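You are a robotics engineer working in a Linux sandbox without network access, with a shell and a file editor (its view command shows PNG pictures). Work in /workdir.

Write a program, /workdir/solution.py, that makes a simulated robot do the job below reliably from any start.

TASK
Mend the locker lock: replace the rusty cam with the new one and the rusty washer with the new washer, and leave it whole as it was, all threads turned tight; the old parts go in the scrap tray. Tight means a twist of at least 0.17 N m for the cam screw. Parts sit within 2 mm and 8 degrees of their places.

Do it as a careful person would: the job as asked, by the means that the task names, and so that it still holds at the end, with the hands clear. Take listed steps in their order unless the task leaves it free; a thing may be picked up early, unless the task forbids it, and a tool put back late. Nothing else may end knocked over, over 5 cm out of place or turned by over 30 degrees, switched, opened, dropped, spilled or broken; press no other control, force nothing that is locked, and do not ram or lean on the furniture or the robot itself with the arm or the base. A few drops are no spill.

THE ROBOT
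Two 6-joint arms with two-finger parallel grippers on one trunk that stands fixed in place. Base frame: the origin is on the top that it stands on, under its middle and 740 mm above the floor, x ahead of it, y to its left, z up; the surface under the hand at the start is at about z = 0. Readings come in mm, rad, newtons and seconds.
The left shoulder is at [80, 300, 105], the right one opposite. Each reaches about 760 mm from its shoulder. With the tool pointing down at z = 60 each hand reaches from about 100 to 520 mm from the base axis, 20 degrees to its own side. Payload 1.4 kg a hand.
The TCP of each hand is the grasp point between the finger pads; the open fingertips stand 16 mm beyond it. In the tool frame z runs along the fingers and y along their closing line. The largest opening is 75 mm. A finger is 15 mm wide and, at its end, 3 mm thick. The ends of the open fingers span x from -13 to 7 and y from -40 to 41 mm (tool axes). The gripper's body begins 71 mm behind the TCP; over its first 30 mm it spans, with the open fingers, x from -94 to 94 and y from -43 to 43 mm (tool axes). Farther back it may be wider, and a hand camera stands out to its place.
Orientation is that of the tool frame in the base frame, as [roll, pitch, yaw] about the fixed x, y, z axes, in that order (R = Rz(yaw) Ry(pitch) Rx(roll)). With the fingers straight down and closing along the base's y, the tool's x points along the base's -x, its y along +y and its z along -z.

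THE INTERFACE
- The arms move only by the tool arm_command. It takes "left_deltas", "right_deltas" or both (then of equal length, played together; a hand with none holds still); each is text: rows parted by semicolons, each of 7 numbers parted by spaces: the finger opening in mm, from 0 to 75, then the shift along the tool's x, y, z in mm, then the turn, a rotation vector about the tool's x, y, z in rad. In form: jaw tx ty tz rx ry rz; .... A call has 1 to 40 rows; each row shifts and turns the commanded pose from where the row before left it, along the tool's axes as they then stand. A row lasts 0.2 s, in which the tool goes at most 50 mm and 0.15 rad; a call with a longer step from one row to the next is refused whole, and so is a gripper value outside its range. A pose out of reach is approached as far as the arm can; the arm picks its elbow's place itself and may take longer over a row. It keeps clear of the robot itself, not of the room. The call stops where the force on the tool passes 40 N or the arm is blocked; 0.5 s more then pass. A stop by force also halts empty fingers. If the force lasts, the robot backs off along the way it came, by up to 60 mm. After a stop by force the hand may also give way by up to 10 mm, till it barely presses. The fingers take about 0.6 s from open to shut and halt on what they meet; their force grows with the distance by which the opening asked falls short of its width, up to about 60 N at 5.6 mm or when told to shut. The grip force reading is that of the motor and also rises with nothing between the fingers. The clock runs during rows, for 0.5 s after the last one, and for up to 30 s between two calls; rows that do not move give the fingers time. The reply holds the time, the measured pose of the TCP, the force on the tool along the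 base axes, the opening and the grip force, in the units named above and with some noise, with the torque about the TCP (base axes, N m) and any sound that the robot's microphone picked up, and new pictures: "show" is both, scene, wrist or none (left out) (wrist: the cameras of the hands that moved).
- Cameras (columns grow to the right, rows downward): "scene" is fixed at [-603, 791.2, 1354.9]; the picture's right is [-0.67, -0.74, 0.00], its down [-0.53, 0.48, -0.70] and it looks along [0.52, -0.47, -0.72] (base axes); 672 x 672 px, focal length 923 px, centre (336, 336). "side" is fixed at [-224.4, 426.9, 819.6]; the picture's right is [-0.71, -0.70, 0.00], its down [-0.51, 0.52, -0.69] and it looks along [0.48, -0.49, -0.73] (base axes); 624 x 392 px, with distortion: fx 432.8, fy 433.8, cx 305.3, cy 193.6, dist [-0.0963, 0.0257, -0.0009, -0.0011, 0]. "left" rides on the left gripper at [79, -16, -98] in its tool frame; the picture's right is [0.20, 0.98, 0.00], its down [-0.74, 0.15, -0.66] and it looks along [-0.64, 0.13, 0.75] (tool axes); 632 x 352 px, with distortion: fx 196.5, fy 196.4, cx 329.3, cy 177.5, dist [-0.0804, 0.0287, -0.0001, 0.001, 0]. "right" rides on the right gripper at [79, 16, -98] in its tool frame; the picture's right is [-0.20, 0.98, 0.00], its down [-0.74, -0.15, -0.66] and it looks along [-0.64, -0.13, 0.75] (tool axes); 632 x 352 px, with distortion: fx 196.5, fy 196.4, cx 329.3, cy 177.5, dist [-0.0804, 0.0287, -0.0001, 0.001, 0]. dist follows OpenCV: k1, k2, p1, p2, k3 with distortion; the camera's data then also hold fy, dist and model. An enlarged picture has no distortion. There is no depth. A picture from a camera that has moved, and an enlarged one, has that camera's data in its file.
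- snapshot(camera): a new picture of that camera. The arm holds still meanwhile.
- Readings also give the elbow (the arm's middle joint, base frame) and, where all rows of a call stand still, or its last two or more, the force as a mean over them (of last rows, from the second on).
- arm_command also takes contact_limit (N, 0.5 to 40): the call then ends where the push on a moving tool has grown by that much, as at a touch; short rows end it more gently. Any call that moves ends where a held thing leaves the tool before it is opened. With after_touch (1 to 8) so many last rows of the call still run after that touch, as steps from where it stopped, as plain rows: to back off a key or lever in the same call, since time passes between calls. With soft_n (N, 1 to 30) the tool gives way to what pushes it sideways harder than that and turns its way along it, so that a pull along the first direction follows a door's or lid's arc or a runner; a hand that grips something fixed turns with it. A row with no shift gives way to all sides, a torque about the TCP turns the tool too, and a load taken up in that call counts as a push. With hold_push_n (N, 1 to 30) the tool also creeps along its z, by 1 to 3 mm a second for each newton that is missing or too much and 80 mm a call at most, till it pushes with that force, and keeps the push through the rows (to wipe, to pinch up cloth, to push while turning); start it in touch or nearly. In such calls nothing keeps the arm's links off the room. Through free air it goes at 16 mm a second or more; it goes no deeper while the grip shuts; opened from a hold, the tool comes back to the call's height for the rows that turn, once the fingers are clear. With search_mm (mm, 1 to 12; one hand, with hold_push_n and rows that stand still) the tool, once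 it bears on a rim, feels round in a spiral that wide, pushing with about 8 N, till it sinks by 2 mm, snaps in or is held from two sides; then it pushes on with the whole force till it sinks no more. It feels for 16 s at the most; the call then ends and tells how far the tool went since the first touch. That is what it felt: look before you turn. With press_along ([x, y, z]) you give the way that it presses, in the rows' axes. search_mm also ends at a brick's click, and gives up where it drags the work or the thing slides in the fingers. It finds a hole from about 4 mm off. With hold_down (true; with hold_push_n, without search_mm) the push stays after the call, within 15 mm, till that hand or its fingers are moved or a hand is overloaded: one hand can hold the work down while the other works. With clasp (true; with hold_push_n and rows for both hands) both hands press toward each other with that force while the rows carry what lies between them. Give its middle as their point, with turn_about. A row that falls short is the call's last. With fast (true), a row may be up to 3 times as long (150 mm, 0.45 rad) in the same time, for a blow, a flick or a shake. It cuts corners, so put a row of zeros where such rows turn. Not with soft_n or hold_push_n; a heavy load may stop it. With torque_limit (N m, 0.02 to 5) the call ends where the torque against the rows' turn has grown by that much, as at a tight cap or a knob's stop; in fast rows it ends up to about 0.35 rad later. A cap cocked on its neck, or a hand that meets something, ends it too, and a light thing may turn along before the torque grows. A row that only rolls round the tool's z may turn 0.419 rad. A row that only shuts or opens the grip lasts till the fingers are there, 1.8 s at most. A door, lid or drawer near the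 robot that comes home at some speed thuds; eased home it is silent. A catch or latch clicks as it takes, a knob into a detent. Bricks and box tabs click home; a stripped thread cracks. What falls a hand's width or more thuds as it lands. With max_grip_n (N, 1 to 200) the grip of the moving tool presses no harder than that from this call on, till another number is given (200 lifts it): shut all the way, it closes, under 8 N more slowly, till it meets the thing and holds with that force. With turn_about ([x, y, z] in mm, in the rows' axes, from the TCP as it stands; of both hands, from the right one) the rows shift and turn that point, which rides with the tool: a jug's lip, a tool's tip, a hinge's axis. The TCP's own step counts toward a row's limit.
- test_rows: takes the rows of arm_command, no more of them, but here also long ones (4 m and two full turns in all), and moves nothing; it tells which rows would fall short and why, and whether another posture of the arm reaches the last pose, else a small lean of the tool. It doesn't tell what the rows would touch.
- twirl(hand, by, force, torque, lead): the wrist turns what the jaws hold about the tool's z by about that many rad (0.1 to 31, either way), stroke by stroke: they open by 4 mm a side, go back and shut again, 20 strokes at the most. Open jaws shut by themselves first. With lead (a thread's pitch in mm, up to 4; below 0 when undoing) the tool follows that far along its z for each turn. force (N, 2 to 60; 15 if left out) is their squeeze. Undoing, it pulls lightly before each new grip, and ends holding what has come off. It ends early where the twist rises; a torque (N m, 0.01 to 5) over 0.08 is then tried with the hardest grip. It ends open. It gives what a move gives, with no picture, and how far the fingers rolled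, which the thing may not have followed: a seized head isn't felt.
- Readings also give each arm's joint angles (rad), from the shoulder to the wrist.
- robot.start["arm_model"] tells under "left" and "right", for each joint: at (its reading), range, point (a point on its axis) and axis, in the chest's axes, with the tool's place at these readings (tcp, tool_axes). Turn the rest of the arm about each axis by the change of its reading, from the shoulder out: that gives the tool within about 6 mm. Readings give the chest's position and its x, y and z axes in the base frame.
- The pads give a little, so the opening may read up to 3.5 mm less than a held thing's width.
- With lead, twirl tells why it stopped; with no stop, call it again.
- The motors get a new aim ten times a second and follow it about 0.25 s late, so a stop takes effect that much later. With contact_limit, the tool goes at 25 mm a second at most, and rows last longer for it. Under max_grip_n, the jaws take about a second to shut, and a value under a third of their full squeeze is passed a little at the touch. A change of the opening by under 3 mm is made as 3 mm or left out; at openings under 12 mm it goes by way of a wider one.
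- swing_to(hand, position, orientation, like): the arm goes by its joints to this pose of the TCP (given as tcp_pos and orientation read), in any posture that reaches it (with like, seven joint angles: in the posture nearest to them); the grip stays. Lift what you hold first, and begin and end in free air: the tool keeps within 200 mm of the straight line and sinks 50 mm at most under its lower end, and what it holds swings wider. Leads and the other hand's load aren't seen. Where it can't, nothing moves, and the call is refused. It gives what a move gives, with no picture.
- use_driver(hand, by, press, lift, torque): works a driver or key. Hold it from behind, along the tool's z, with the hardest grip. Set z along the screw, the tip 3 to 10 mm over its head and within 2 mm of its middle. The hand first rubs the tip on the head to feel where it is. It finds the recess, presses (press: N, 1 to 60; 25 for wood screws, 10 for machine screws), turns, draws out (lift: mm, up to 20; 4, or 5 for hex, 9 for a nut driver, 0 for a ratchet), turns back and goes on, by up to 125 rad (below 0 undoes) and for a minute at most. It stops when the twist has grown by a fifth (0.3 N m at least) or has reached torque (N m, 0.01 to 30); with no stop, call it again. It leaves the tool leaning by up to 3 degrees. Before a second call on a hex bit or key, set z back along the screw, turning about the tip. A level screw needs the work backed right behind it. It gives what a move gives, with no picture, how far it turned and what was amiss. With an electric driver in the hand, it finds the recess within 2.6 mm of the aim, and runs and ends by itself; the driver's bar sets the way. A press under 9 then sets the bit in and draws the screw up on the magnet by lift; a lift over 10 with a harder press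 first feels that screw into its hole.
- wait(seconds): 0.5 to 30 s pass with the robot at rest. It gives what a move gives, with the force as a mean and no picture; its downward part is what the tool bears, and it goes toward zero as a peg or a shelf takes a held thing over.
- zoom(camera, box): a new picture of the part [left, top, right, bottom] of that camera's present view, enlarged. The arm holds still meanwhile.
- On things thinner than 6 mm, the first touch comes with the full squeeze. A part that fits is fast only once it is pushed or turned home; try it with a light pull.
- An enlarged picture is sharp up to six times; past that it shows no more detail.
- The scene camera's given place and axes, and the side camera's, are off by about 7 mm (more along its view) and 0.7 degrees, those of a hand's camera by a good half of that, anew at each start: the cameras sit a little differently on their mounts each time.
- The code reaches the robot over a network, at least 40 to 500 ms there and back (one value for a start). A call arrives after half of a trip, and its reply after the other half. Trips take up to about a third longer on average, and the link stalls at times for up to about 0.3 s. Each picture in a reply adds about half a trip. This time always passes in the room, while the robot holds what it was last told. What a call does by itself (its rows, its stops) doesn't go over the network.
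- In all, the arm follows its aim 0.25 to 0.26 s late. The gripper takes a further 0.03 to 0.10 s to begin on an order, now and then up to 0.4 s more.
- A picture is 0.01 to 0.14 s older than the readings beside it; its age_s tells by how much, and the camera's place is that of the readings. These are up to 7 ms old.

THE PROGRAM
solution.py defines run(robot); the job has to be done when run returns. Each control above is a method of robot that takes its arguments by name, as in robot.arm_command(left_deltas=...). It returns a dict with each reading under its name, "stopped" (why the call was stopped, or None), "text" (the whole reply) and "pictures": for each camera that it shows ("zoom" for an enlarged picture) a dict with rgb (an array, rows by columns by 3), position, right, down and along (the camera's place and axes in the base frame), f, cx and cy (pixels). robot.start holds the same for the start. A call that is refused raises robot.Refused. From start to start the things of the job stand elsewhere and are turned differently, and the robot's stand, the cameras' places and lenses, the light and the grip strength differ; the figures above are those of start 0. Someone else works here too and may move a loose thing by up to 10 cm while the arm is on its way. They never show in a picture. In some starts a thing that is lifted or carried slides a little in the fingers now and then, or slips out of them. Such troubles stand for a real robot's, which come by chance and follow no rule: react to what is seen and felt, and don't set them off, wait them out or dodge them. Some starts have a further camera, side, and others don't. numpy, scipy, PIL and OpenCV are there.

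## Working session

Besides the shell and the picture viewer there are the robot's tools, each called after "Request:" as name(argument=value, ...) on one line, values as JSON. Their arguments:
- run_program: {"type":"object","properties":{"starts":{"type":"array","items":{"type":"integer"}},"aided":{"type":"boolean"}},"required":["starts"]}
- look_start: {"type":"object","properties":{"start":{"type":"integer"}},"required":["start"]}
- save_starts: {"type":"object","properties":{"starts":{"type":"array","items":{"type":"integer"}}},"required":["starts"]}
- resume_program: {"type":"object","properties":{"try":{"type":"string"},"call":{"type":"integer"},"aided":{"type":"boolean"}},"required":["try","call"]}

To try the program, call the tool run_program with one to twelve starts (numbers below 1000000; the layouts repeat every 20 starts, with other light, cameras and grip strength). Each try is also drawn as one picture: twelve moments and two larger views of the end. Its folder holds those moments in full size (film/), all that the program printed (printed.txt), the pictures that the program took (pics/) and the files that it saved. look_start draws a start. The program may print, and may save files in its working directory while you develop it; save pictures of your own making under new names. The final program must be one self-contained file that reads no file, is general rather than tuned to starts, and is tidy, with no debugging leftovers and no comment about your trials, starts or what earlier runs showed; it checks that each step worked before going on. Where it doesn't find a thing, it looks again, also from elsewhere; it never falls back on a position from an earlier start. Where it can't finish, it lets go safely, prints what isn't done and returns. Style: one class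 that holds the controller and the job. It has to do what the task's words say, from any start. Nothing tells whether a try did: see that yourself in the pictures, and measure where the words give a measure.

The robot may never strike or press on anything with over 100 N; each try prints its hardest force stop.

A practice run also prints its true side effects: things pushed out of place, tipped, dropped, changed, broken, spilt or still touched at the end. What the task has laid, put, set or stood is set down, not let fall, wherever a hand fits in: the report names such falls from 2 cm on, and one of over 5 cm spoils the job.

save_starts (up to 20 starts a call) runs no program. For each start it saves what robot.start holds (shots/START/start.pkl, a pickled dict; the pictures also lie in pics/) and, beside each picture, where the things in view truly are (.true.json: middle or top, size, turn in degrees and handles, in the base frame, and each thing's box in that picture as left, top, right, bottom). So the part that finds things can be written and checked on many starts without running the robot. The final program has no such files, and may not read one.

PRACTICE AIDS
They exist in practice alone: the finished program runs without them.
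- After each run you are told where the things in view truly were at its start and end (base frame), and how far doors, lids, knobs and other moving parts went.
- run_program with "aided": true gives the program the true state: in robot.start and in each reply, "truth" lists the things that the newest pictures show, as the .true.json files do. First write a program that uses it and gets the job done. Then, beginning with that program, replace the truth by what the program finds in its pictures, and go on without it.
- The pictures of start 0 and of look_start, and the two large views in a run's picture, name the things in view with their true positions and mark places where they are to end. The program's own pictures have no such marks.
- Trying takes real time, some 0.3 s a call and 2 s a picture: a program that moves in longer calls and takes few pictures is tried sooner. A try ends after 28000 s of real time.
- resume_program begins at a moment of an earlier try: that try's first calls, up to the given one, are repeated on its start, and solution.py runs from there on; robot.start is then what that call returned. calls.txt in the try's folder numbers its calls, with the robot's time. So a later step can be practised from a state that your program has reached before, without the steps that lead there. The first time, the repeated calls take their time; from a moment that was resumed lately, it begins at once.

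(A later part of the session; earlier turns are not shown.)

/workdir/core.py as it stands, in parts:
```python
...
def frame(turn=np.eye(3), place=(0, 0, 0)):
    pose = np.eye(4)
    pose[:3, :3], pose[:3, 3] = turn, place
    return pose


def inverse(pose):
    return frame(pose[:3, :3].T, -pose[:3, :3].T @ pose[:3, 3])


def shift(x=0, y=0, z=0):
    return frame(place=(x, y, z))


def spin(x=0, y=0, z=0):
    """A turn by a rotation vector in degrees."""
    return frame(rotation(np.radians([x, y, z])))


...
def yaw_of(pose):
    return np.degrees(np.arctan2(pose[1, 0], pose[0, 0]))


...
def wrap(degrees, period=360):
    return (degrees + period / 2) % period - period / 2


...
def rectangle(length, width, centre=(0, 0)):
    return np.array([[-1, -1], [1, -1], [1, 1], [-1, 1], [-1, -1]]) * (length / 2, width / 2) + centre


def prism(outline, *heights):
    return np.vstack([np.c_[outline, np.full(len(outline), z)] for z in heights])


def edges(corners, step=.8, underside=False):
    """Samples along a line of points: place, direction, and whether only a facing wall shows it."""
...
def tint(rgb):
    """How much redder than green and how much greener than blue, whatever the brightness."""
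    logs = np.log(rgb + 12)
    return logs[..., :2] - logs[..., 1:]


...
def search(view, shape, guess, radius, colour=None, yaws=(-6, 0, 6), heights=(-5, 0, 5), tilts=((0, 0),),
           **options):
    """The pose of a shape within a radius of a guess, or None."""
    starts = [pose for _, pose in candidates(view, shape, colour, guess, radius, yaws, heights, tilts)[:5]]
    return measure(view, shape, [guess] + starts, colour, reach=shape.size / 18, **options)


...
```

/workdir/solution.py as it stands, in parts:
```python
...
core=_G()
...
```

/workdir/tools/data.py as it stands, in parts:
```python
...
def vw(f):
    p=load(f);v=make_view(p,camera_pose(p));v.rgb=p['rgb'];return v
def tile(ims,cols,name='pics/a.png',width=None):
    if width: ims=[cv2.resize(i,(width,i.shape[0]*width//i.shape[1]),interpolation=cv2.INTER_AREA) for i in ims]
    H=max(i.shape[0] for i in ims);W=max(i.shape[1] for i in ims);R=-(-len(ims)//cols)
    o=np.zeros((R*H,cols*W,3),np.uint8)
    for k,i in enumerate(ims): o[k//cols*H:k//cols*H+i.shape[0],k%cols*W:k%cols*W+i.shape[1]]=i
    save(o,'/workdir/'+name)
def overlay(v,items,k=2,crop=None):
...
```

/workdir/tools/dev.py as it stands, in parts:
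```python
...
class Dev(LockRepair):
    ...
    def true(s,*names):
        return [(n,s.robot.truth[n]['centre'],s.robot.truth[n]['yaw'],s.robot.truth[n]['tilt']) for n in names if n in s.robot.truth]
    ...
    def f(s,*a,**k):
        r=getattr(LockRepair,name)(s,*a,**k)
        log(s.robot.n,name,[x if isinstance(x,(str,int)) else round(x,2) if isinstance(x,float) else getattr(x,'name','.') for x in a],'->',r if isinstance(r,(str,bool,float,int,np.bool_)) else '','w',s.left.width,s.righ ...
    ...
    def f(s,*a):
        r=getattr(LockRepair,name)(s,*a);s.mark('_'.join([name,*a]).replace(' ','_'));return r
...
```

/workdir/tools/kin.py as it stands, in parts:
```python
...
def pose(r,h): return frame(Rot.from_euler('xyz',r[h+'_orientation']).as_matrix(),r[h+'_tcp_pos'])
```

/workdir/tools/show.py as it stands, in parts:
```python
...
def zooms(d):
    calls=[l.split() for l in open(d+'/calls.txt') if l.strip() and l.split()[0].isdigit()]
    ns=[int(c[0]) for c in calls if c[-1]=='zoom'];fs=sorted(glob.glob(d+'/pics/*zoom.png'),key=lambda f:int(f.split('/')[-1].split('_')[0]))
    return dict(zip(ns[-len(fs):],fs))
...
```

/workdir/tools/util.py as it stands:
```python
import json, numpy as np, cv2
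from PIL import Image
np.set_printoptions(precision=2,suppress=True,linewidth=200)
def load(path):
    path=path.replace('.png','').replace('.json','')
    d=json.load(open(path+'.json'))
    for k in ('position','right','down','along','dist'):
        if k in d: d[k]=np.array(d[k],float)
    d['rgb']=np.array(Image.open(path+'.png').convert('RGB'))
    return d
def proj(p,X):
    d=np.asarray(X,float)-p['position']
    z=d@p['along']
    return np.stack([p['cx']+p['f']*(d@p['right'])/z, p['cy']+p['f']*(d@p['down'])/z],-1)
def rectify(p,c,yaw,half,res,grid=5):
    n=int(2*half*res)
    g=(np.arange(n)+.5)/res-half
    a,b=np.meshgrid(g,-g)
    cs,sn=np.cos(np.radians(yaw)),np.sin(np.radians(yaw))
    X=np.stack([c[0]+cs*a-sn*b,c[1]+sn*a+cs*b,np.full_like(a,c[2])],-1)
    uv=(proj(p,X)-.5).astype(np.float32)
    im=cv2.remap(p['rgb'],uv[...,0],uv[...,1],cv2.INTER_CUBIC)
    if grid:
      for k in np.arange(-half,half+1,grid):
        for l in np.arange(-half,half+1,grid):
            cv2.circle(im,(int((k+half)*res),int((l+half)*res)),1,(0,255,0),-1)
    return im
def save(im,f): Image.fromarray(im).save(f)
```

```bash
cd /workdir; cat tools/dev.py mk.py build.sh tools/show.py tools/ed.py; ls; ls tries | tail -12
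```

```text
import sys,pickle,glob,os,traceback; sys.path.insert(0,'/workdir')
import core
from core import *
np.set_printoptions(precision=2,suppress=True,linewidth=200)
LOG=open('log.txt','w')
def log(*a): print(*a,file=LOG,flush=True)
class Counted:
    def __init__(s,robot,n=0): s.r=robot;s.n=n;s.start=robot.start;s.Refused=robot.Refused;s.last=robot.start;s.truth={}
    def __getattr__(s,name):
        f=getattr(s.r,name)
        def call(**kw):
            r=f(**kw);s.n+=1
            if 'time_s' in r: s.last=r
            for t in r.get('truth',[]): s.truth[t['name']]=t
            if r.get('stopped'): log(s.n,'STOP',r['stopped'][:110])
            for l in r.get('text','').split('\n'):
                if 'sound' in l or 'heard' in l or 'out of reach' in l: log(s.n,'SOUND',l[:170])
            return r
        return call
NAMES={id(v):k for k,v in vars(core).items() if isinstance(v,Record)}
FITS=[];CUR=[None]
_measure=core.measure
def measure(view,shape,starts,colour=None,least=.55,**o):
    got=[];_fit=core.fit
    def fit(*a,**k): got.append(_fit(*a,**k));return got[-1]
    core.fit=fit
    try: r=_measure(view,shape,starts,colour,least,**o)
    finally: core.fit=_fit
    b=max(got,key=lambda f:f.score);J=CUR[0];n=NAMES.get(id(shape),'?')
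    FITS.append((view.n,n,view.pose,b.pose,apply(b.pose,shown_edges(view,shape,b.pose)[:,:3]),r is not None))
    log(view.n,'  fit',n,'OK' if r is not None else 'NO',f'{b.score:.2f} {b.share:.2f}',b.pose[:3,3],f'yaw {yaw_of(b.pose):.1f}',np.degrees(b.pose[:2,2]).round(1))
    return r
core.measure=measure
class Dev(LockRepair):
    def __init__(s,robot,resume=None):
        CUR[0]=s;s.nudges=[]
        if resume is None: super().__init__(Counted(robot))
        else:
            d=pickle.load(open(resume,'rb'));n=d.pop('n');s.__dict__.update(d);s.robot=Counted(robot,n);s.nudges=[]
            for h in s.hands: h.limits=np.array(pickle.load(open('/workdir/shots/0/start.pkl','rb'))['arm_model'][h.name]['range'])[JOINTS]+(.015,-.015)
    def mark(s,name):
        d={k:v for k,v in s.__dict__.items() if k not in('robot','nudges')};d['n']=s.robot.n
        pickle.dump(d,open(name+'.pkl','wb'));log(s.robot.n,'MARK',name,s.robot.last['time_s'])
    def look(s,*a,**k):
        v=super().look(*a,**k);v.n=s.robot.n;return v
    def nudge(s,hand,step,learn=True):
        q=hand.joints;b=hand.breakaway.copy();r=super().nudge(hand,step,learn);s.nudges.append((hand.name,step,hand.joints-q,b,learn));return r
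    def trim(s,hand,goal,*a,**k):
        n=s.robot.n;P=k.get('point',FINGERTIPS);e0=s.miss(hand.pose@P,goal@P);r=super().trim(hand,goal,*a,**k);e=s.miss(hand.pose@P,goal@P)
        if k.get('tries',1)==0: return r
        log(s.robot.n,'  trim',r,s.robot.n-n,e0[:3].round(1),'->',e[:3],np.degrees(e[3:]).round(1));return r
    def say(s,*a):
        log(s.robot.n,*a)
    def true(s,*names):
        return [(n,s.robot.truth[n]['centre'],s.robot.truth[n]['yaw'],s.robot.truth[n]['tilt']) for n in names if n in s.robot.truth]
    def done(s): pickle.dump((FITS,s.nudges),open('fits.pkl','wb'))
def traced(name):
    def f(s,*a,**k):
        r=getattr(LockRepair,name)(s,*a,**k)
        log(s.robot.n,name,[x if isinstance(x,(str,int)) else round(x,2) if isinstance(x,float) else getattr(x,'name','.') for x in a],'->',r if isinstance(r,(str,bool,float,int,np.bool_)) else '','w',s.left.width,s.right.width,'t',s.robot.last['time_s']);return r
    setattr(Dev,name,f)
for n in ('calibrate','map_lock','pick','lay_down','let_go','seat','lower_screw','start_thread','screw_in','tighten','find','regain','survey','pinch_head','withdraw','in_tray'): traced(n)
def marked(name):
    def f(s,*a):
        r=getattr(LockRepair,name)(s,*a);s.mark('_'.join([name,*a]).replace(' ','_'));return r
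    setattr(Dev,name,f)
for n in ('get_ready','unscrew','scrap','fit_new','park_screw','unpark_screw','start_thread'): marked(n)
def twist(s,turn,*a,**k):
    h=s.right;r=LockRepair.twist(s,turn,*a,**k)
    log(s.robot.n,'  twist',turn,k,'did',round(r.turned,1),'rise',round(r.rise,1),'w',h.width,s.robot.last['right_ft_torque'][2],s.robot.last['right_grasp_force'],'RESISTED' if r.resisted else '');return r
Dev.twist=twist
def see_screw(s,*a):
    r=LockRepair.see_screw(s,*a);log(s.robot.n,'  screw height',round(r[1],2),s.true('cam screw','new cam'));return r
Dev.see_screw=see_screw
def follow_hole(s,shape,g):
    r=LockRepair.follow_hole(s,shape,g);h=s.right;f=r@spin(z=s.heading(h,h.pose)-yaw_of(r));log(s.robot.n,'  tip',(inverse(f)@h.pose@h.held.pose@SCREW_TIP)[:3,3].round(1));return r
Dev.follow_hole=follow_hole
def steer_on(s,hand,lock):
    n=s.robot.n;s.steer=[];s._lock=lock;LockRepair.steer_on(s,hand,lock);s._lock=None
    log(s.robot.n,'  steer',(s.robot.n-n+1)//2,' '.join(s.steer),'z',round((inverse(lock)@hand.pose@hand.held.pose)[2,3],1),s.true(hand.held.name))
Dev.steer_on=steer_on
_search=core.search
def search(view,shape,guess,*a,**k):
    r=_search(view,shape,guess,*a,**k);J=CUR[0]
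    if shape is SPINDLE and getattr(J,'_lock',None) is not None:
        h=[h for h in J.hands if h.held and h.held.name!='screw'][0];p=h.pose@h.held.pose
        J.steer.append('none' if r is None else '%.1f,%.1f,%.1f'%(*(inverse(r@spin(z=J.heading(h,h.pose)-yaw_of(r)))@p)[:2,3],(inverse(J._lock)@p)[2,3]))
    return r
core.search=search
def press_home(s,hand,depth):
    ys=[];_play=s.play
    def play(*a,**k): r=_play(*a,**k);ys.append(round(yaw_of(hand.pose),1));return r
    s.play=play
    try: r=LockRepair.press_home(s,hand,depth)
    finally: del s.play
    log(s.robot.n,'press_home',r,ys,s.true(hand.held.name),s.robot.last[hand.name+'_wrist_force'],'t',s.robot.last['time_s']);return r
Dev.press_home=press_home
_pg=LockRepair.plan_grip
def plan_grip(s,hand,name,*a):
    p=_pg(s,hand,name,*a)
    log(s.robot.n,'  plan',hand.name,name,a,p and f"cost {p.cost:.1f} h{wrap(yaw_of(p.grip)+180)%360:.0f} l{tilt_of(p.grip):.0f} open {p.opening}");return p
Dev.plan_grip=plan_grip
_U=core.Unfinished
_U.__init__=lambda s,*a:(Exception.__init__(s,*a),log('UNFINISHED',*a,[f.name for f in traceback.extract_stack()[-8:-1]]))[0]
def go(robot,body,resume=None):
    J=Dev(robot,resume)
    try: body(J)
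    except Exception: print(traceback.format_exc()[-700:])
    finally: J.done()
"""mk.py [body] : solution.py = snapshot of core.py + dev logging"""
import sys,subprocess
subprocess.run('./build.sh',check=True)
dev=open('/workdir/tools/dev.py').read()
dev=dev.replace("; sys.path.insert(0,'/workdir')\nimport core\nfrom core import *\n","\nclass _G:\n    def __getattr__(s,k): return globals()[k]\n    def __setattr__(s,k,v): globals()[k]=v\ncore=_G()\n").replace('vars(core)','dict(globals())')
body=sys.argv[1] if len(sys.argv)>1 else "def run(robot): go(robot,lambda J:J.run())"
open('/workdir/solution.py','w').write(open('/workdir/core.py').read()+'\n\n'+dev+'\n'+body+'\n')
#!/bin/sh
cd /workdir && cat src/*.py > core.py && python3 -c "import core"
"""show.py run_dir first_call last_call [cols width] : zoom pictures with their fits"""
import sys,pickle,glob; sys.path[:0]=['/workdir','/workdir/tools']
from data import *
def zooms(d):
    calls=[l.split() for l in open(d+'/calls.txt') if l.strip() and l.split()[0].isdigit()]
    ns=[int(c[0]) for c in calls if c[-1]=='zoom'];fs=sorted(glob.glob(d+'/pics/*zoom.png'),key=lambda f:int(f.split('/')[-1].split('_')[0]))
    return dict(zip(ns[-len(fs):],fs))
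if __name__=='__main__':
    d=sys.argv[1];a,b=int(sys.argv[2]),int(sys.argv[3]);cols=int(sys.argv[4]) if len(sys.argv)>4 else 3;w=int(sys.argv[5]) if len(sys.argv)>5 else 500
    F=pickle.load(open(d+'/fits.pkl','rb'))[0];ims=[]
    for n,f in zooms(d).items():
        if not a<=n<=b: continue
        v=vw(f);im=v.rgb.copy();last={}
        for x in F:
            if x[0]==n: last[x[1]]=x
        for x in last.values():
            if len(sys.argv)>6: break
            v.pose=x[2]
            for px,py in project(v,x[4]): cv2.circle(im,(int(px),int(py)),1,(0,255,0) if x[5] else (255,0,255),-1)
        cv2.putText(im,str(n),(5,25),0,.9,(255,255,0),2);ims.append(im)
    tile(ims,cols,width=w)
def edit(p,*pairs):
    p='/workdir/'+p;s=open(p).read()
    for a,b in pairs:
        if isinstance(a,tuple):
            i=s.index(a[0]);j=s.index(a[1],i) if a[1] else len(s);s=s[:i]+b+s[j:]
        else:
            assert a in s,(p,a);s=s.replace(a,b)
    open(p,'w').write(s)
__pycache__
build.sh
core.py
mk.py
pics
runs
shots
solution.py
src
start0
toolsls: cannot access 'tries': No such file or directory
```

```bash
cd /workdir; ls runs | tail -12; cat tools/data.py; cat /tmp/t7.py; cat /tmp/plan.py; ls runs/048*start42* | head -30
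```

```text
046_start27
046_start33
047_start27
047_start33
048_start40
048_start42
048_start43
048_start45
048_start47
048_start53
048_start56
048_start58
import sys,json,glob,pickle; sys.path[:0]=['/workdir','/workdir/tools']
import numpy as np,cv2
from util import load,save
import core
from core import *
def shots(run='019',starts=range(10)):
    out=[]
    for s in starts:
        d=f'/workdir/runs/{run}_start{s}'
        L=json.load(open(f'/workdir/shots/{s}/pics/000_scene.true.json'))['things']
        for c in ('side','left','right'): L+=json.load(open(f'/workdir/shots/{s}/pics/000_{c}.true.json'))['things']
        truth={t['name']:t for t in L}
        for f,(tag,h,T,w) in zip(sorted(glob.glob(d+'/pics/*zoom.png')),json.load(open(d+'/tags.json'))):
            out.append(Record(start=s,file=f,tag=tag,hand=h,pose=np.array(T),width=w,truth=truth))
    return out
def vw(f):
    p=load(f);v=make_view(p,camera_pose(p));v.rgb=p['rgb'];return v
def tile(ims,cols,name='pics/a.png',width=None):
    if width: ims=[cv2.resize(i,(width,i.shape[0]*width//i.shape[1]),interpolation=cv2.INTER_AREA) for i in ims]
    H=max(i.shape[0] for i in ims);W=max(i.shape[1] for i in ims);R=-(-len(ims)//cols)
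    o=np.zeros((R*H,cols*W,3),np.uint8)
    for k,i in enumerate(ims): o[k//cols*H:k//cols*H+i.shape[0],k%cols*W:k%cols*W+i.shape[1]]=i
    save(o,'/workdir/'+name)
def overlay(v,items,k=2,crop=None):
    im=cv2.resize(v.rgb,None,fx=k,fy=k,interpolation=cv2.INTER_CUBIC)
    for (sh,T),c in zip(items,[(0,255,0),(255,0,255),(0,255,255),(255,255,0)]):
        for x,y in project(v,apply(T,shown_edges(v,sh,T)[:,:3])): cv2.circle(im,(int(x*k),int(y*k)),1,c,-1)
    if crop is not None:
        x,y=(project(v,crop[0])*k).astype(int);r=int(crop[1]*k*v.focal/np.linalg.norm(crop[0]-v.pose[:3,3]))
        im=cv2.resize(np.pad(im,((r,r),(r,r),(0,0)))[max(y,0):y+2*r,max(x,0):x+2*r],(480,480))
    return im
import sys,time; sys.path[:0]=['/workdir','/workdir/tools']
from data import *; from show import zooms
def redo(run,n,name,mounted=False,radius=20):
    d='/workdir/runs/'+run;F=[x for x in pickle.load(open(d+'/fits.pkl','rb'))[0] if x[0]==n][-1]
    v=vw(zooms(d)[n]);v.pose=F[2]
    J=LockRepair.__new__(LockRepair);J.places={'lock':F[3] if mounted else shift(999)};J.look=lambda *a:v
    sc=[];f=core.fit
    def fit(*a,**k): r=f(*a,**k);sc.append(r.score);return r
    core.fit=fit;t=time.process_time();p=J.locate(None,name,level(F[3]),radius);core.fit=f
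    print(run,n,name,None if p is None else (p[:3,3].round(1),round(yaw_of(p)),np.degrees(p[:2,2]).round(1)),np.round(sorted(sc)[::-1][:6],2),f'{time.process_time()-t:.1f}s')
    return overlay(v,[(MOUNTED[name] if mounted else THINGS[name][0],F[3] if p is None else p)],1)
ims=[redo('042_start7',n,'new washer') for n in (26,36,37)]+[redo('042_start7',5,'tray',radius=44),redo('042_start8',196,'tray',radius=40),redo('042_start17',168,'tray',radius=40)]
tile(ims,3,width=420)
import sys,json,pickle,time; sys.path[:0]=['/workdir','/workdir/tools']
from core import *
from multiprocessing import Pool
def one(s):
    L={}
    for c in ('scene','side','left','right'):
        try:
            for t in json.load(open(f'/workdir/shots/{s}/pics/000_{c}.true.json'))['things']: L[t['name']]=t
        except FileNotFoundError: pass
    n=[0]
    def tr(**k): n[0]+=1;return {'text':'ok'}
    J=LockRepair(Record(start=pickle.load(open(f'/workdir/shots/{s}/start.pkl','rb')),test_rows=tr))
    P=lambda n,dy,z:shift(*L[n]['centre'][:2],z)@spin(z=L[n]['yaw']+dy)
    lock=shift(*(L['cam screw']['centre'][:2] if 'cam screw' in L else (300,-90)),60)@spin(z=90)
    J.places={'lock':lock,'rusty cam':lock,'rusty washer':lock@shift(z=-3),'tray':P('red scrap tray',0,30),'board':P('spares board',180,8),'new cam':P('new cam',180,19)@shift(-10.5),'new washer':P('new washer',0,L['new washer']['centre'][2]+1.5)}
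    if s==7: J.places['new washer']=shift(*J.places['new washer'][:3,3])@spin(y=-17)
    o=f'{s:2d}';t=time.process_time()
    for nm in ('rusty cam','rusty washer','new washer','new cam'):
        o+=' |'
        for h in J.hands:
            p=J.plan_grip(h,nm,15)
            o+=' '+h.name[0]+(' --------- ' if p is None else f"{p.cost:3.0f} h{wrap(yaw_of(p.grip)+180)%360:3.0f} l{tilt_of(p.grip):2.0f}{'n' if p.opening-p.width<9 else ' '}")
    o+=' drop'
    for h in J.hands:
        p=J.plan_drop(h,'tray',15);o+=' -' if p is None else f' {p.cost:.0f}/{tilt_of(p.pose):.0f}'
    return o+f' {time.process_time()-t:.0f}s n{n[0]} w{np.round(L["new washer"]["centre"][:2])}'
if __name__=='__main__':
    for o in Pool(4).map(one,range(20)): print(o)
calls.txt
film
film.png
fit_new_new_cam.pkl
fit_new_new_washer.pkl
fits.pkl
get_ready.pkl
log.txt
park_screw.pkl
pics
printed.txt
scrap_rusty_cam.pkl
scrap_rusty_washer.pkl
solution.py
start_thread.pkl
unpark_screw.pkl
unscrew.pkl
```

```bash
cd /workdir; seg(){ awk -v a=$2 -v b=$3 '$1>=a && $1<=b' runs/048_start$1/log.txt | cut -c1-170; }; seg 42 234 395
```

```text
234   fit TRAY OK 0.57 0.61 [248.47 144.56  30.  ] yaw 115.8 [0. 0.]
234 find ['right', 'tray'] ->  w 59.8 42.3 t 420.5
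234 in_tray ['rusty washer'] -> True w 59.8 42.3 t 420.5
234 MARK scrap_rusty_washer 420.5
372   plan left new washer (15, False) cost 31.7 h180 l44 open 46
372   plan left new washer (15,) cost 131.7 h180 l44 open 46
373   plan right new washer (15,) cost 2.2 h0 l5 open 46
375   fit WASHER OK 0.94 0.67 [190.5   -4.12   6.26] yaw 131.5 [2.5 3. ]
376   plan right new washer (8,) cost 2.1 h0 l5 open 46
378   fit WASHER OK 0.88 0.70 [190.54  -3.41   6.03] yaw 41.6 [2.3 2.9]
380   trim True 2 [ 1.   2.6 -9.5] -> [-0.65 -0.52 -0.52] [ 0.6 -0.5 -0. ]
381   fit WASHER OK 0.91 0.70 [190.88  -3.29   6.17] yaw 41.6 [2.3 3. ]
393   trim True 12 [-0.3 -0.5 -7.2] -> [-0.21  0.78 -0.56] [ 1.  -0.5  0.1]
395 pick ['.', 'new washer'] -> True w 59.8 30.4 t 475.9
```

```bash
cd /workdir; seg(){ awk -v a=$2 -v b=$3 '$1>=a && $1<=b' runs/048_start$1/log.txt | cut -c1-170; }; echo 40; seg 40 318 375; echo 43; grep -n "pick\|MARK\|UNFIN\|STOP" runs/048_start43/log.txt | cut -c1-170 | head -40
```

```text
40
318 let_go ['left', 44] ->  w 44.5 8.9 t 642.6
318 seat ['left'] -> True w 44.5 8.9 t 642.6
318 MARK fit_new_new_washer 642.6
319   plan left new cam (15,) cost 14.7 h180 l15 open 38
358   plan right new cam (15, False) cost 31.8 h90 l37 open 59
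358   plan right new cam (15,) cost 131.8 h90 l37 open 59
360   fit CAM OK 0.82 0.72 [188.19  66.3   18.94] yaw 65.5 [ 1.1 -2.3]
361   fit BOARD OK 0.84 0.61 [200.37  33.55   4.64] yaw 65.6 [ 1.5 -2. ]
362   plan left new cam (8,) cost 15.1 h180 l15 open 38
364   fit CAM OK 0.94 0.72 [189.85  65.08  18.7 ] yaw 65.6 [ 1.7 -2.2]
369   trim True 5 [  0.1  -1.9 -10.2] -> [-0.33  0.4   1.1 ] [-1.  -0.1  0.1]
370   fit CAM OK 0.91 0.72 [189.78  64.42  19.19] yaw 65.5 [ 1.7 -2.2]
373   trim True 3 [-2.1  0.5 -5.3] -> [-0.8   1.    0.09] [-1.1 -0.5 -0. ]
375 pick ['.', 'new cam'] -> True w 22.4 8.9 t 687.1
43
22:34 MARK get_ready 41.6
106:134 MARK unscrew 263.7
115:149 pick ['.', 'rusty cam'] -> True w 22.1 9.1 t 292.1
117:153 STOP stopped in row 4 (left hand): the held thing left the tool; the commanded pose is now the measured one
132:178 pick ['.', 'rusty cam'] -> True w 22.6 9.0 t 334.0
139:188 MARK scrap_rusty_cam 349.5
148:199 pick ['.', 'rusty washer'] -> True w 30.4 9.1 t 368.9
155:208 MARK scrap_rusty_washer 386.2
165:221 pick ['.', 'new washer'] -> True w 30.1 9.1 t 407.1
212:260 MARK fit_new_new_washer 448.8
223:276 pick ['.', 'new cam'] -> False w 38.0 9.0 t 470.0
236:294 pick ['.', 'new cam'] -> True w 43.5 9.0 t 495.2
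279:332 MARK fit_new_new_cam 536.1
311:363 MARK start_thread 586.5
337:UNFINISHED the screw's head can't be gripped ['go', '<lambda>', 'run', 'put_screw_back', 'f', 'screw_in', 'grip_screw']
```

```bash
cd /workdir; seg(){ awk -v a=$2 -v b=$3 '$1>=a && $1<=b' runs/048_start$1/log.txt | cut -c1-170; }; seg 58 555 710 | grep -v "trim\|fit OPEN_LOCK OK" | awk '/tip/{printf "%s ", $0; next}{print}' | sed 's/   tip//g' | cut -c1-1500
```

```text
555 MARK unpark_screw 758.7
558   fit LOOSE_SCREW OK 0.70 0.32 [ 301.82 -138.5    86.24] yaw 140.3 [ 1.  -0.2]
560   fit LOOSE_SCREW OK 0.68 0.32 [ 301.82 -138.36   76.82] yaw 140.1 [ 2.6 -0.8]
563 [-0.2 -0.2  2.7] 565 [-0.   0.9  0.3] 567 [0.1 0.6 2.8] 569 [-0.  -0.7  2.4] 571 [ 0.1 -0.2  2.4] 573 [ 0.1 -0.1  2. ] 575 [ 0.  -0.4  2. ] 577 [ 0.   0.1 -0.1] 579 [ 0.1  0.  -0.1] 580 [ 0.2 -0.  -0.3] 582 [ 1.1 -0.7 -0.2] 584 [ 1.1 -0.9 -0.3] 586 [ 1.  -0.9 -0.3] 587 [ 1.  -0.9 -0.3] 589 [ 0.8 -0.7  4.5] 591 [ 2.  -0.2  3.9] 593 [1.3 0.4 2.3] 595 [1.4 1.  1.8] 597 [0.5 0.6 3.8] 599 [0.  1.6 2.3] 601 [0.1 1.4 2.2] 603 [0.3 1.2 2.1] 605 [0.4 1.  2.2] 607 [0.7 0.7 2. ] 609 [0.8 0.4 2.2] 611 [0.  0.5 2.2] 613 [0.1 0.7 0.6] 615 [ 0.1 -0.3  4.1] 617 [0.2 0.  2.6] 619 [0.4 0.1 2.2] 621 [ 0.5 -0.1  2. ] 623 [ 0.7 -0.   1.8] 625 [ 0.7 -0.1  1.6] 626 [ 0.8 -0.1  1.6] 628 [-0.2 -0.9  0.9] 630 [-1.4 -0.4  3.8] 632 [-0.9  2.8  1.2] 634 [-0.   0.1  1. ] 636 [-0.1  1.7  0.5] 638 [-0.7  0.7  0.8] 640 [-0.6  0.7  2.9] 642 [-0.8 -0.9  2.4] 644 [-0.6  0.7  1.1] 646 [-0.4  1.4  0.5] 648 [-0.3  1.3  1.9] 650 [-0.4  0.1  7. ] 652 [-0.1  0.3  0.7] 654 [0.5 1.4 2.7] 656 [0.8 0.6 1.6] 658 [1.3 0.1 1.5] 660 [ 0.3 -0.8  1.7] 662 [ 0.1 -1.   1.5] 664 [ 0.8 -0.9  0.9] 666 [ 0.2 -0.6  0.2] 667 [ 0.2 -0.6  0.1] 669 [ 0.3 -0.2  3.8] 671 [0.4 1.  1.5] 673 [-0.   0.9  1.4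] 675 [ 0.2  2.6 -0.1] 677 [ 0.3  2.1 -0.1] 677 lower_screw ['.', '.', np.float64(139.36)] -> False w 42.0 9.5 t 886.5
681   fit LOOSE_SCREW OK 0.69 0.32 [ 301.51 -139.99   86.4 ] yaw 140.3 [ 2.2 -2.1]
683   fit LOOSE_SCREW OK 0.65 0.31 [ 300.43 -139.28   76.64] yaw 140.2 [ 2.4 -0.6]
687 [-0.3 -1.1  5.6] 689 [-0.2 -0.4  2.1] 691 [-0.2 -0.   1.8] 693 [-0.1 -0.1  1.7] 695 [-0.   0.   1.4] 696 [-0.   0.   1.4] 698 [0.2 0.4 0.3] 700 [ 0.2  0.5 -0.8] 702 [ 0.2  0.3 -2. ] 704 [ 0.1 -0.1 -3.9] 704 lower_screw ['.', '.', np.float64(139.36)] -> True w 42.0 9.5 t 921.5
705   twist -210 {'pull': -9} did -206.6 rise -1.4 w 9.5 0.04 58.8 
710 let_go ['right', 24] ->  w 42.0 24.4 t 934.7
710 MARK start_thread 934.7
```

```bash
cd /workdir; seg(){ awk -v a=$2 -v b=$3 '$1>=a && $1<=b' runs/048_start$1/log.txt | cut -c1-170; }; echo 43; seg 43 260 294
```

```text
43
260 let_go ['left', 44] ->  w 44.1 9.0 t 448.8
260 seat ['left'] -> True w 44.1 9.0 t 448.8
260 MARK fit_new_new_washer 448.8
260   plan left new cam (15,) cost 17.8 h180 l10 open 38
260   plan right new cam (15,) cost 27.7 h0 l20 open 38
262   fit CAM OK 0.88 0.67 [270.01 167.13  19.97] yaw 82.3 [-1.4 -2. ]
263   fit BOARD OK 0.85 0.57 [290.92 140.41   6.85] yaw 82.5 [-0.6 -1.7]
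263   plan left new cam (8,) cost 12.0 h180 l10 open 38
265   fit CAM OK 0.85 0.72 [269.06 166.53  20.2 ] yaw 82.4 [-0.3 -1.9]
267   trim True 2 [ -0.9   0.3 -11. ] -> [-0.91 -0.37 -0.74] [-0.2 -0.3 -0.1]
268   fit CAM OK 0.82 0.60 [268.76 167.57  21.33] yaw 82.8 [-1.  -3.3]
272   trim True 4 [-1.4  2.6 -6.6] -> [-0.5   0.7   0.06] [ 0.  -0.8  0.1]
276 let_go ['left', 38] ->  w 38.0 9.0 t 470.0
276 pick ['.', 'new cam'] -> False w 38.0 9.0 t 470.0
278   fit CAM OK 0.92 0.59 [266.7  170.65  20.99] yaw 86.8 [-0.1 -2.5]
278 find ['left', 'new cam'] ->  w 38.0 9.0 t 471.4
278   plan left new cam (15,) cost 15.3 h180 l10 open 38
278   plan right new cam (15,) cost 23.2 h0 l20 open 38
280   fit CAM OK 0.91 0.60 [268.65 168.54  20.71] yaw 87.3 [-1.  -2.6]
281   fit BOARD OK 0.85 0.56 [290.57 140.83   6.87] yaw 82.6 [-0.6 -1.7]
281   plan left new cam (8,) cost 13.1 h270 l5 open 59
283   fit CAM OK 0.93 0.68 [267.14 168.64  18.62] yaw 87.2 [-0.  -1.8]
285   fit CAM OK 0.93 0.68 [266.12 167.17  18.7 ] yaw 87.0 [ 0.1 -1.7]
287   trim True 2 [ 0.7 -2.  -9. ] -> [-0.68  0.62 -0.53] [-0.5 -1.  -0. ]
288   fit CAM OK 0.91 0.69 [265.64 166.49  18.87] yaw 86.8 [ 0.2 -1.7]
292   trim True 4 [-0.9  0.4 -7.6] -> [-0.27 -0.11 -0.07] [-0.8 -1.2 -0.2]
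294 pick ['.', 'new cam'] -> True w 43.5 9.0 t 495.2
```

```bash
cd /workdir; grep -l "held thing left" runs/*/log.txt | while read f; do echo $f; grep -B3 -A1 "held thing left" $f | cut -c1-150; done; for r in 041 042 043 044 045 046 047 048; do ls -d runs/${r}_* 2>/dev/null| sed 's/.*start//' | tr '\n' ' '; echo " <- $r"; done
```

```text
runs/026_start0/log.txt
166   trim True 1 [-1.2 -3.2 -6.4] -> [0.87 0.   0.24] [-1.  -1.   0.2]
167   fit CAM OK 0.66 0.72 [304.09 -78.31  61.24] yaw 89.7 [ 1.7 -1.2]
177   trim True 10 [ 0.  -1.8 -6.9] -> [ 0.54 -0.14  0.3 ] [-0.8 -0.1  0.2]
178 STOP stopped in row 1 (left hand): the held thing left the tool; the commanded pose is now the measured one
180   fit CAM NO 0.73 0.61 [303.93 -78.72  92.03] yaw 90.1 [ 1.8 -0.4]
runs/035_start3/log.txt
311   trim True 3 [ 0.1  0.6 -2.3] -> [-0.26  0.15 -0.09] [ 0.9 -0.6  0.2]
320   trim True 1 [ 2.1  0.5 -6.5] -> [ 0.39 -0.56  0.81] [ 1.2 -0.7  0. ]
323   trim True 3 [ 0.5 -0.5 -1.4] -> [-0.59  0.01 -0.69] [ 0.9 -1.1  0. ]
326 STOP stopped in row 7 (right hand): the held thing left the tool; the commanded pose is now the measured one
334   trim True 3 [-1.  -1.8 -3.6] -> [-0.33  0.01  0.38] [ 0.5 -0.1  0.1]
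runs/036_start3/log.txt
402   fit OPEN_LOCK OK 0.86 0.53 [306.5  -31.05  59.73] yaw 94.5 [-3.7 -2.4]
404   fit LOOSE_SCREW OK 0.56 0.27 [308.61 -33.9   65.87] yaw 153.6 [ 24.8 -14.8]
404   fit OPEN_LOCK OK 0.86 0.49 [306.22 -32.53  59.24] yaw 94.5 [-3.7 -2.1]
405 STOP stopped in row 5 (right hand): the held thing left the tool; the commanded pose is now the measured one
runs/039_start3/log.txt
522   screw height -0.12 [('cam screw', [300.0, -40.0, 57.0], 56.0, 0), ('new cam', [300.0, -29.0, 58.0], -92.0, 0)]
534   trim False 12 [-1.5  6.3 -0.9] -> [-2.6  -5.62 -0.06] [ 2.4 -1.7 -8.8]
535 grip_screw [np.float64(152.68), 0] -> -0.11595283607469042 w 57.6 9.0 t 954.0
536 STOP stopped in row 25 (right hand): the held thing left the tool; the commanded pose is now the measured one
536   twist -210 {'pull': -2, 'torque_limit': 0.1} did -166.5 dz -6.6 w 0.0 [0.0, -0.07, -0.01] STOPPED
runs/048_start43/log.txt
147   trim True 2 [ 0.   2.1 -7.2] -> [-0.1  -0.61 -0.43] [-0.7 -0.9 -0.1]
149 pick ['.', 'rusty cam'] -> True w 22.1 9.1 t 292.1
151   fit TRAY OK 0.55 0.44 [296.33 333.    30.  ] yaw 112.0 [0. 0.]
153 STOP stopped in row 4 (left hand): the held thing left the tool; the commanded pose is now the measured one
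157 let_go ['left', 34] ->  w 34.0 9.1 t 308.5
runs/048_start47/log.txt
151   trim True 1 [ 0.2 -0.9 -6.5] -> [ 0.78 -0.88 -0.38] [-1.4 -1.2  0.1]
153 pick ['.', 'rusty cam'] -> True w 22.0 8.9 t 334.3
155   fit TRAY OK 0.61 0.41 [303.38 303.82  30.  ] yaw 122.0 [0. 0.]
158 STOP stopped in row 1 (left hand): the held thing left the tool; the commanded pose is now the measured one
161 let_go ['left', 34] ->  w 34.0 8.9 t 351.6
runs/048_start56/log.txt
184   trim True 3 [ 1.2  1.8 -5. ] -> [ 0.14 -0.45  1.13] [ 0.6 -0.2  0.3]
185   fit BLOCK OK 0.82 0.54 [215.57 -54.73  21.8 ] yaw 73.3 [-0.2  0.9]
185   tip [-0.3  0.2  2. ]
186 STOP stopped in row 3 (right hand): the held thing left the tool; the commanded pose is now the measured one
187   trim True 2 [ 0.3 -0.1 -1.5] -> [-0.44 -1.98 -1.43] [0.4 0.  0.2]
runs/048_start58/log.txt
169   trim True 1 [ 0.2  3.9 -8.6] -> [ 0.14 -0.97 -0.26] [-1.6 -0.8  0. ]
170   fit ? OK 0.71 0.78 [ 296.74 -147.15   63.36] yaw 90.3 [0.4 2.4]
182   trim True 12 [ 0.6  1.2 -9.7] -> [ 0.31  1.11 -0.28] [-1.8 -0.9  0.3]
184 STOP stopped in row 4 (left hand): the held thing left the tool; the commanded pose is now the measured one
188 let_go ['left', 46] ->  w 46.2 9.0 t 402.1
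3  <- 041
0 13 17 5 7 8  <- 042
3  <- 043
8  <- 044
17  <- 045
20 26 27 33  <- 046
27 33  <- 047
40 42 43 45 47 53 56 58  <- 048
```

```bash
cd /workdir; seg(){ awk -v a=$2 -v b=$3 '$1>=a && $1<=b' runs/048_start$1/log.txt | cut -c1-170; }; seg 43 140 165; sed -n '149,158p' runs/048_start43/calls.txt | cut -c1-200; seg 47 143 165; sed -n '153,162p' runs/048_start47/calls.txt | cut -c1-200; seg 56 176 200; cat runs/048_start43/printed.txt | tail -5
```

```text
144   trim True 5 [-1.9 -1.5 -9.3] -> [-0.63  0.12 -0.06] [-0.  -0.3  0. ]
145   fit ? OK 0.84 0.64 [302.66 -39.23  62.87] yaw 90.5 [-0.8 -1. ]
147   trim True 2 [ 0.   2.1 -7.2] -> [-0.1  -0.61 -0.43] [-0.7 -0.9 -0.1]
149 pick ['.', 'rusty cam'] -> True w 22.1 9.1 t 292.1
151   fit TRAY OK 0.55 0.44 [296.33 333.    30.  ] yaw 112.0 [0. 0.]
153 STOP stopped in row 4 (left hand): the held thing left the tool; the commanded pose is now the measured one
157 let_go ['left', 34] ->  w 34.0 9.1 t 308.5
157 lay_down ['left', 'tray'] -> True w 34.0 9.1 t 308.5
159   fit TRAY OK 0.66 0.34 [278.39 332.88  30.  ] yaw -156.8 [-0. -0.]
159 find ['left', 'tray'] ->  w 34.0 9.1 t 309.7
159 in_tray ['rusty cam'] -> False w 34.0 9.1 t 309.7
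159   plan left rusty cam (15,) cost 1.0 h180 l0 open 38
159   plan right rusty cam (15,) None
162   fit CAM OK 0.87 0.69 [276.44 347.17   8.5 ] yaw 157.2 [2.4 2.1]
162   plan left rusty cam (8,) cost 1.4 h180 l0 open 38
164   fit CAM OK 0.92 0.59 [279.73 345.54   6.08] yaw 156.9 [ 0.8 -1.3]
149 292.1 s arm_command
150 298.2 s arm_command
151 298.2 s zoom
152 303.0 s arm_command
153 304.4 s arm_command
154 305.2 s swing_to
155 306.0 s arm_command
156 306.9 s arm_command
157 308.5 s arm_command
158 309.7 s arm_command
144   fit ? OK 0.85 0.60 [296.57 -90.7   64.74] yaw 95.6 [-0.9  1. ]
144   plan left rusty cam (8,) cost 8.0 h180 l15 open 38
146   fit ? OK 0.76 0.63 [295.57 -90.45  65.1 ] yaw 95.6 [-0.7  1.2]
149   trim True 3 [-0.1 -2.3 -7.9] -> [0.29 0.09 0.53] [-1.  -0.8  0.1]
150   fit ? OK 0.74 0.64 [295.16 -90.45  65.06] yaw 95.6 [-0.7  1. ]
151   trim True 1 [ 0.2 -0.9 -6.5] -> [ 0.78 -0.88 -0.38] [-1.4 -1.2  0.1]
153 pick ['.', 'rusty cam'] -> True w 22.0 8.9 t 334.3
155   fit TRAY OK 0.61 0.41 [303.38 303.82  30.  ] yaw 122.0 [0. 0.]
158 STOP stopped in row 1 (left hand): the held thing left the tool; the commanded pose is now the measured one
161 let_go ['left', 34] ->  w 34.0 8.9 t 351.6
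161 lay_down ['left', 'tray'] -> True w 34.0 8.9 t 351.6
163   fit TRAY OK 0.60 0.45 [304.24 298.04  30.  ] yaw 122.0 [-0. -0.]
163 find ['left', 'tray'] ->  w 34.0 8.9 t 353.2
163 in_tray ['rusty cam'] -> True w 34.0 8.9 t 353.2
163 MARK scrap_rusty_cam 353.2
163   plan left rusty washer (15,) cost 7.3 h180 l15 open 46
163   plan right rusty washer (15,) cost 4.1 h270 l0 open 46
165   fit ? OK 0.81 0.76 [295.66 -92.03  61.01] yaw 95.4 [-0.8  1.7]
165   plan left rusty washer (8,) cost 5.8 h180 l10 open 46
153 334.3 s arm_command
154 339.9 s arm_command
155 340.1 s zoom
156 344.8 s arm_command
157 346.9 s arm_command
158 347.8 s arm_command
159 348.8 s swing_to
160 349.9 s arm_command
161 351.6 s arm_command
162 353.2 s arm_command
177   fit BOARD OK 0.86 0.53 [184.01 -46.71   7.29] yaw 73.3 [-0.   0.9]
179   fit LOOSE_SCREW OK 0.66 0.34 [213.21 -57.57  48.44] yaw 40.4 [0.6 1.2]
179   fit BLOCK OK 0.86 0.73 [215.24 -55.29  22.49] yaw 73.3 [-0.3  0.8]
181   fit LOOSE_SCREW OK 0.63 0.33 [214.33 -56.42  40.05] yaw 40.5 [-0.   1.5]
181   fit BLOCK OK 0.84 0.62 [215.57 -54.91  22.09] yaw 73.3 [-0.2  0.8]
184   trim True 3 [ 1.2  1.8 -5. ] -> [ 0.14 -0.45  1.13] [ 0.6 -0.2  0.3]
185   fit BLOCK OK 0.82 0.54 [215.57 -54.73  21.8 ] yaw 73.3 [-0.2  0.9]
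185   tip [-0.3  0.2  2. ]
186 STOP stopped in row 3 (right hand): the held thing left the tool; the commanded pose is now the measured one
187   trim True 2 [ 0.3 -0.1 -1.5] -> [-0.44 -1.98 -1.43] [0.4 0.  0.2]
188   fit BLOCK OK 0.67 0.58 [214.96 -54.73  22.05] yaw 73.3 [-0.3  1. ]
188   tip [1.5 0.6 1.4]
189   trim True 1 [-0.7 -1.5 -1.5] -> [-0.94 -1.66 -1.59] [ 0.3 -0.2  0.1]
190   fit BLOCK OK 0.68 0.58 [214.73 -54.98  22.03] yaw 73.3 [-0.3  1. ]
190   tip [1.4 0.6 1.3]
191   trim True 1 [-0.7 -1.4 -1.5] -> [-1.04 -1.43 -1.14] [ 0.6 -0.2  0. ]
192   fit BLOCK OK 0.69 0.56 [214.52 -54.85  22.35] yaw 73.3 [-0.2  1. ]
192   tip [1.1 0.5 0.5]
193   fit BLOCK OK 0.70 0.56 [214.55 -54.73  22.14] yaw 73.4 [-0.2  1. ]
193   tip [1.1 0.5 0.8]
194   trim True 1 [-0.2 -1.5  0.5] -> [-0.35 -0.71  0.  ] [ 0.7 -0.3 -0.5]
195   fit BLOCK OK 0.73 0.52 [214.57 -54.53  22.07] yaw 73.4 [-0.3  1. ]
195   tip [-0.2 -0.2  1.1]
196   trim True 1 [ 0.3 -0.3 -1.5] -> [-0.62 -0.33 -0.78] [ 0.7 -0.4 -0.8]
197   fit BLOCK OK 0.79 0.46 [214.77 -54.5   22.21] yaw 73.4 [-0.3  0.9]
197   tip [-0.3 -0.6  0.2]
198   trim True 1 [ 0.1 -0.  -1.5] -> [-0.64 -0.93 -1.55] [ 0.7 -0.4 -0.8]
199   fit BLOCK OK 0.69 0.54 [214.56 -54.59  22.15] yaw 73.4 [-0.3  1. ]
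199   tip [ 0.6 -0.3 -0. ]
200   trim True 1 [-0.4 -0.7 -1.5] -> [-0.29 -0.02 -0.68] [ 0.9 -0.7 -0.8]
Stopped, as the screw's head can't be gripped. Not done: put the screw back and tighten it; check the lock.
```

```bash
cd /workdir; cat > /tmp/tray.py <<'EOF'
import sys,time; sys.path[:0]=['/workdir','/workdir/tools']
from data import *; from show import zooms
def truth(s):
    L={}
    for c in ('scene','side','left','right'):
        try:
            for t in json.load(open(f'/workdir/shots/{s%20}/pics/000_{c}.true.json'))['things']: L[t['name']]=t
        except FileNotFoundError: pass
    return L
SIL=Record(edges=np.vstack([edges(prism(rectangle(130,110)[::-1],0),4,True),edges(prism(rectangle(130,110),-30),4,True)]),size=150)
ims=[];rng=np.random.default_rng(0)
for d in sorted(glob.glob('/workdir/runs/04[2678]_*')):
    s=int(d.split('start')[-1]);t=truth(s)['red scrap tray'];Z=zooms(d)
    try: FF=pickle.load(open(d+'/fits.pkl','rb'))[0]
    except Exception: continue
    for F in FF:
        if F[1]!='TRAY' or F[0] not in Z: continue
        v=vw(Z[F[0]]);v.pose=F[2]
        tool=v.pose@inverse(frame(np.c_[[.2,.98,0],[-.74,.15,-.66],[-.64,.13,.75]],(79,-16,-98)))
        T=shift(*t['centre'][:2],30)@spin(z=t['yaw'])
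        if np.linalg.norm((F[3]-T)[:2,3])>80: continue
        g=shift(*rng.uniform(-20,20,2))@T@spin(z=rng.uniform(0,180))
        red=np.clip((tint(v.image)[...,:1]-.45)/.3,0,1)
        v.image=np.repeat(60+120*red,3,2).astype(np.float32)
        sc=[];f=core.fit
        def fit(*a,**k): r=f(*a,**k);sc.append((r.score,r.share));return r
        core.fit=fit
        p=search(v,SIL,g,40,None,range(0,180,10),(0,),least=.0,slack=(20,20,.01,.01,.01,9));core.fit=f
        e=lambda p:f"{np.linalg.norm((p-T)[:2,3]):5.1f} {wrap(yaw_of(p)-t['yaw'],180):5.0f}"
        print(d[-11:],F[0],'old',e(F[3]),F[5],'new',None if p is None else e(p),np.round(max(sc),2))
        if p is None or abs(wrap(yaw_of(p)-t['yaw'],180))>10: 
            ims.append(overlay(v,[(SIL,T if p is None else p)],1));ims.append(v.image.astype(np.uint8))
if ims: tile(ims[:12],4,width=320)
EOF
python3 /tmp/tray.py
```

```text
/042_start0 5 old  15.1    -1 True new  14.9    90 [0.38 0.5 ]
042_start13 5 old   3.1    -2 True new   8.2    -1 [0.75 0.45]
042_start13 261 old   9.3     1 True new   7.7     1 [0.66 0.25]
042_start13 269 old  11.4     1 True new  10.5     1 [0.75 0.25]
042_start13 295 old   6.1     1 True new  10.9     0 [0.46 0.38]
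042_start13 303 old   8.1     1 True new  10.7     1 [0.65 0.25]
042_start17 25 old  11.4     1 True new   9.6     5 [0.41 0.5 ]
042_start17 168 old   4.0     3 True new   5.0     2 [0.65 0.37]
042_start17 176 old   6.1     3 True new   7.0     2 [0.73 0.35]
042_start17 229 old  14.2     2 True new   5.6     4 [0.57 0.25]
042_start17 237 old   7.8     3 True new   6.1     2 [0.66 0.25]
/042_start5 5 old   7.2    -2 True new  10.2    -1 [0.54 0.5 ]
/042_start5 200 old  24.5     2 True new  37.5     5 [0.51 0.5 ]
/042_start7 5 old  29.8   -84 True new  26.7   -84 [0.51 0.4 ]
/042_start8 5 old   5.2    89 True new   6.5    -2 [0.32 0.38]
/042_start8 196 old   8.0    -3 True new   5.3    -4 [0.65 0.37]
/042_start8 204 old  19.3    -3 True new  25.3    -4 [0.7 0.3]
/042_start8 221 old  21.6    -0 True new  22.9    -1 [0.61 0.37]
/042_start8 229 old  21.9    -1 True new  21.1    -2 [0.78 0.36]
046_start20 5 old  12.1    -3 True new  24.3    88 [0.34 0.5 ]
046_start20 161 old  22.3     1 False new None [0.93 0.05]
046_start20 163 old  46.7    49 False new None [0.92 0.05]
046_start20 187 old  13.5   -88 False new None [0.89 0.17]
046_start20 190 old  10.6     3 False new None [0.84 0.18]
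046_start26 5 old  12.1    -2 True new  11.5    -2 [0.76 0.37]
046_start26 172 old  12.1     3 True new  14.9     3 [0.62 0.37]
046_start26 179 old  12.7     2 True new  14.9     2 [0.61 0.39]
046_start26 198 old   9.3     2 True new  12.4     2 [0.67 0.34]
046_start26 205 old   9.9     2 True new  16.7     2 [0.77 0.31]
046_start27 5 old  13.2     5 True new  13.1     5 [0.49 0.5 ]
046_start27 186 old  14.5   -85 True new  11.1     5 [0.51 0.38]
046_start27 193 old  19.2     4 True new  18.9     3 [0.75 0.37]
046_start27 218 old  35.6   -86 True new  10.4   -86 [0.64 0.25]
046_start27 225 old  23.1     4 True new   9.7   -86 [0.71 0.25]
046_start33 5 old  11.0    89 True new   6.5    -2 [0.77 0.42]
046_start33 181 old   7.8     1 True new   7.9     0 [0.65 0.25]
046_start33 188 old  12.8     2 True new  12.8     1 [0.7  0.25]
046_start33 204 old   9.2     1 True new   9.6    -1 [0.58 0.38]
046_start33 211 old  15.2     1 True new  13.2     1 [0.59 0.25]
048_start40 5 old   4.1   -90 True new  14.8     0 [0.39 0.5 ]
048_start40 181 old   7.5    -1 True new   8.1    -0 [0.62 0.36]
048_start40 188 old  12.3     0 True new  10.6     1 [0.72 0.37]
048_start40 206 old   7.4   -89 True new  20.1   -90 [0.4  0.37]
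048_start40 213 old   6.8    -1 True new   6.8    -1 [0.72 0.36]
048_start42 5 old  11.6    -2 True new  13.5    -1 [0.51 0.38]
048_start42 201 old  18.5    -6 True new  23.5   -10 [0.39 0.38]
048_start42 208 old  31.8    -5 True new  25.9    -6 [0.37 0.5 ]
048_start42 227 old  21.1    -6 True new  23.3   -11 [0.42 0.36]
048_start42 234 old  23.4    -5 True new  28.8    86 [0.45 0.32]
048_start43 5 old  13.5    -1 True new  14.9     1 [0.54 0.38]
048_start43 151 old   8.4     1 True new  15.2   -89 [0.47 0.37]
048_start43 159 old  23.6   -88 True new  10.0    -1 [0.6  0.37]
048_start43 181 old  12.2   -89 True new  16.7   -89 [0.32 0.48]
048_start43 188 old  12.1   -89 True new  23.3   -90 [0.48 0.38]
048_start43 201 old  12.6   -89 True new  20.1   -89 [0.6  0.33]
048_start43 208 old   8.5     2 True new   8.6     1 [0.83 0.37]
048_start45 5 old  11.9    -2 True new  11.5    -1 [0.51 0.5 ]
048_start45 198 old  32.2     6 True new  36.0     4 [0.5 0.5]
048_start45 205 old  36.3     5 True new  40.2     3 [0.46 0.49]
048_start45 223 old  32.0     3 True new  35.7     3 [0.49 0.48]
048_start45 230 old  32.6     2 True new  35.1   -88 [0.43 0.5 ]
048_start47 5 old  17.6     5 True new  27.4   -84 [0.54 0.37]
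048_start47 155 old   9.8     6 True new   7.4   -85 [0.63 0.25]
048_start47 163 old   4.1     6 True new   9.2   -85 [0.74 0.25]
048_start47 178 old   2.6     6 True new   3.5     4 [0.61 0.35]
048_start47 185 old   4.4     6 True new   4.4     5 [0.78 0.36]
048_start53 5 old  10.2    89 True new   7.9    -1 [0.8  0.45]
048_start53 177 old   6.5     1 True new   9.0     2 [0.52 0.34]
048_start53 185 old   7.5     2 True new   7.7     1 [0.72 0.25]
048_start53 202 old   4.7     2 True new   9.9     2 [0.51 0.38]
048_start53 210 old  10.8     1 True new  10.4     1 [0.64 0.25]
048_start56 5 old  10.5     5 True new   9.6     6 [0.57 0.5 ]
048_start58 5 old   4.1     1 True new   4.6     0 [0.46 0.38]
048_start58 157 old   2.1     1 True new   1.9     1 [0.68 0.33]
048_start58 164 old   1.5     1 True new   1.5     1 [0.85 0.25]
048_start58 212 old   5.2     1 True new   5.6     1 [0.55 0.37]
048_start58 219 old   5.5     1 True new   5.7     1 [0.77 0.36]
```

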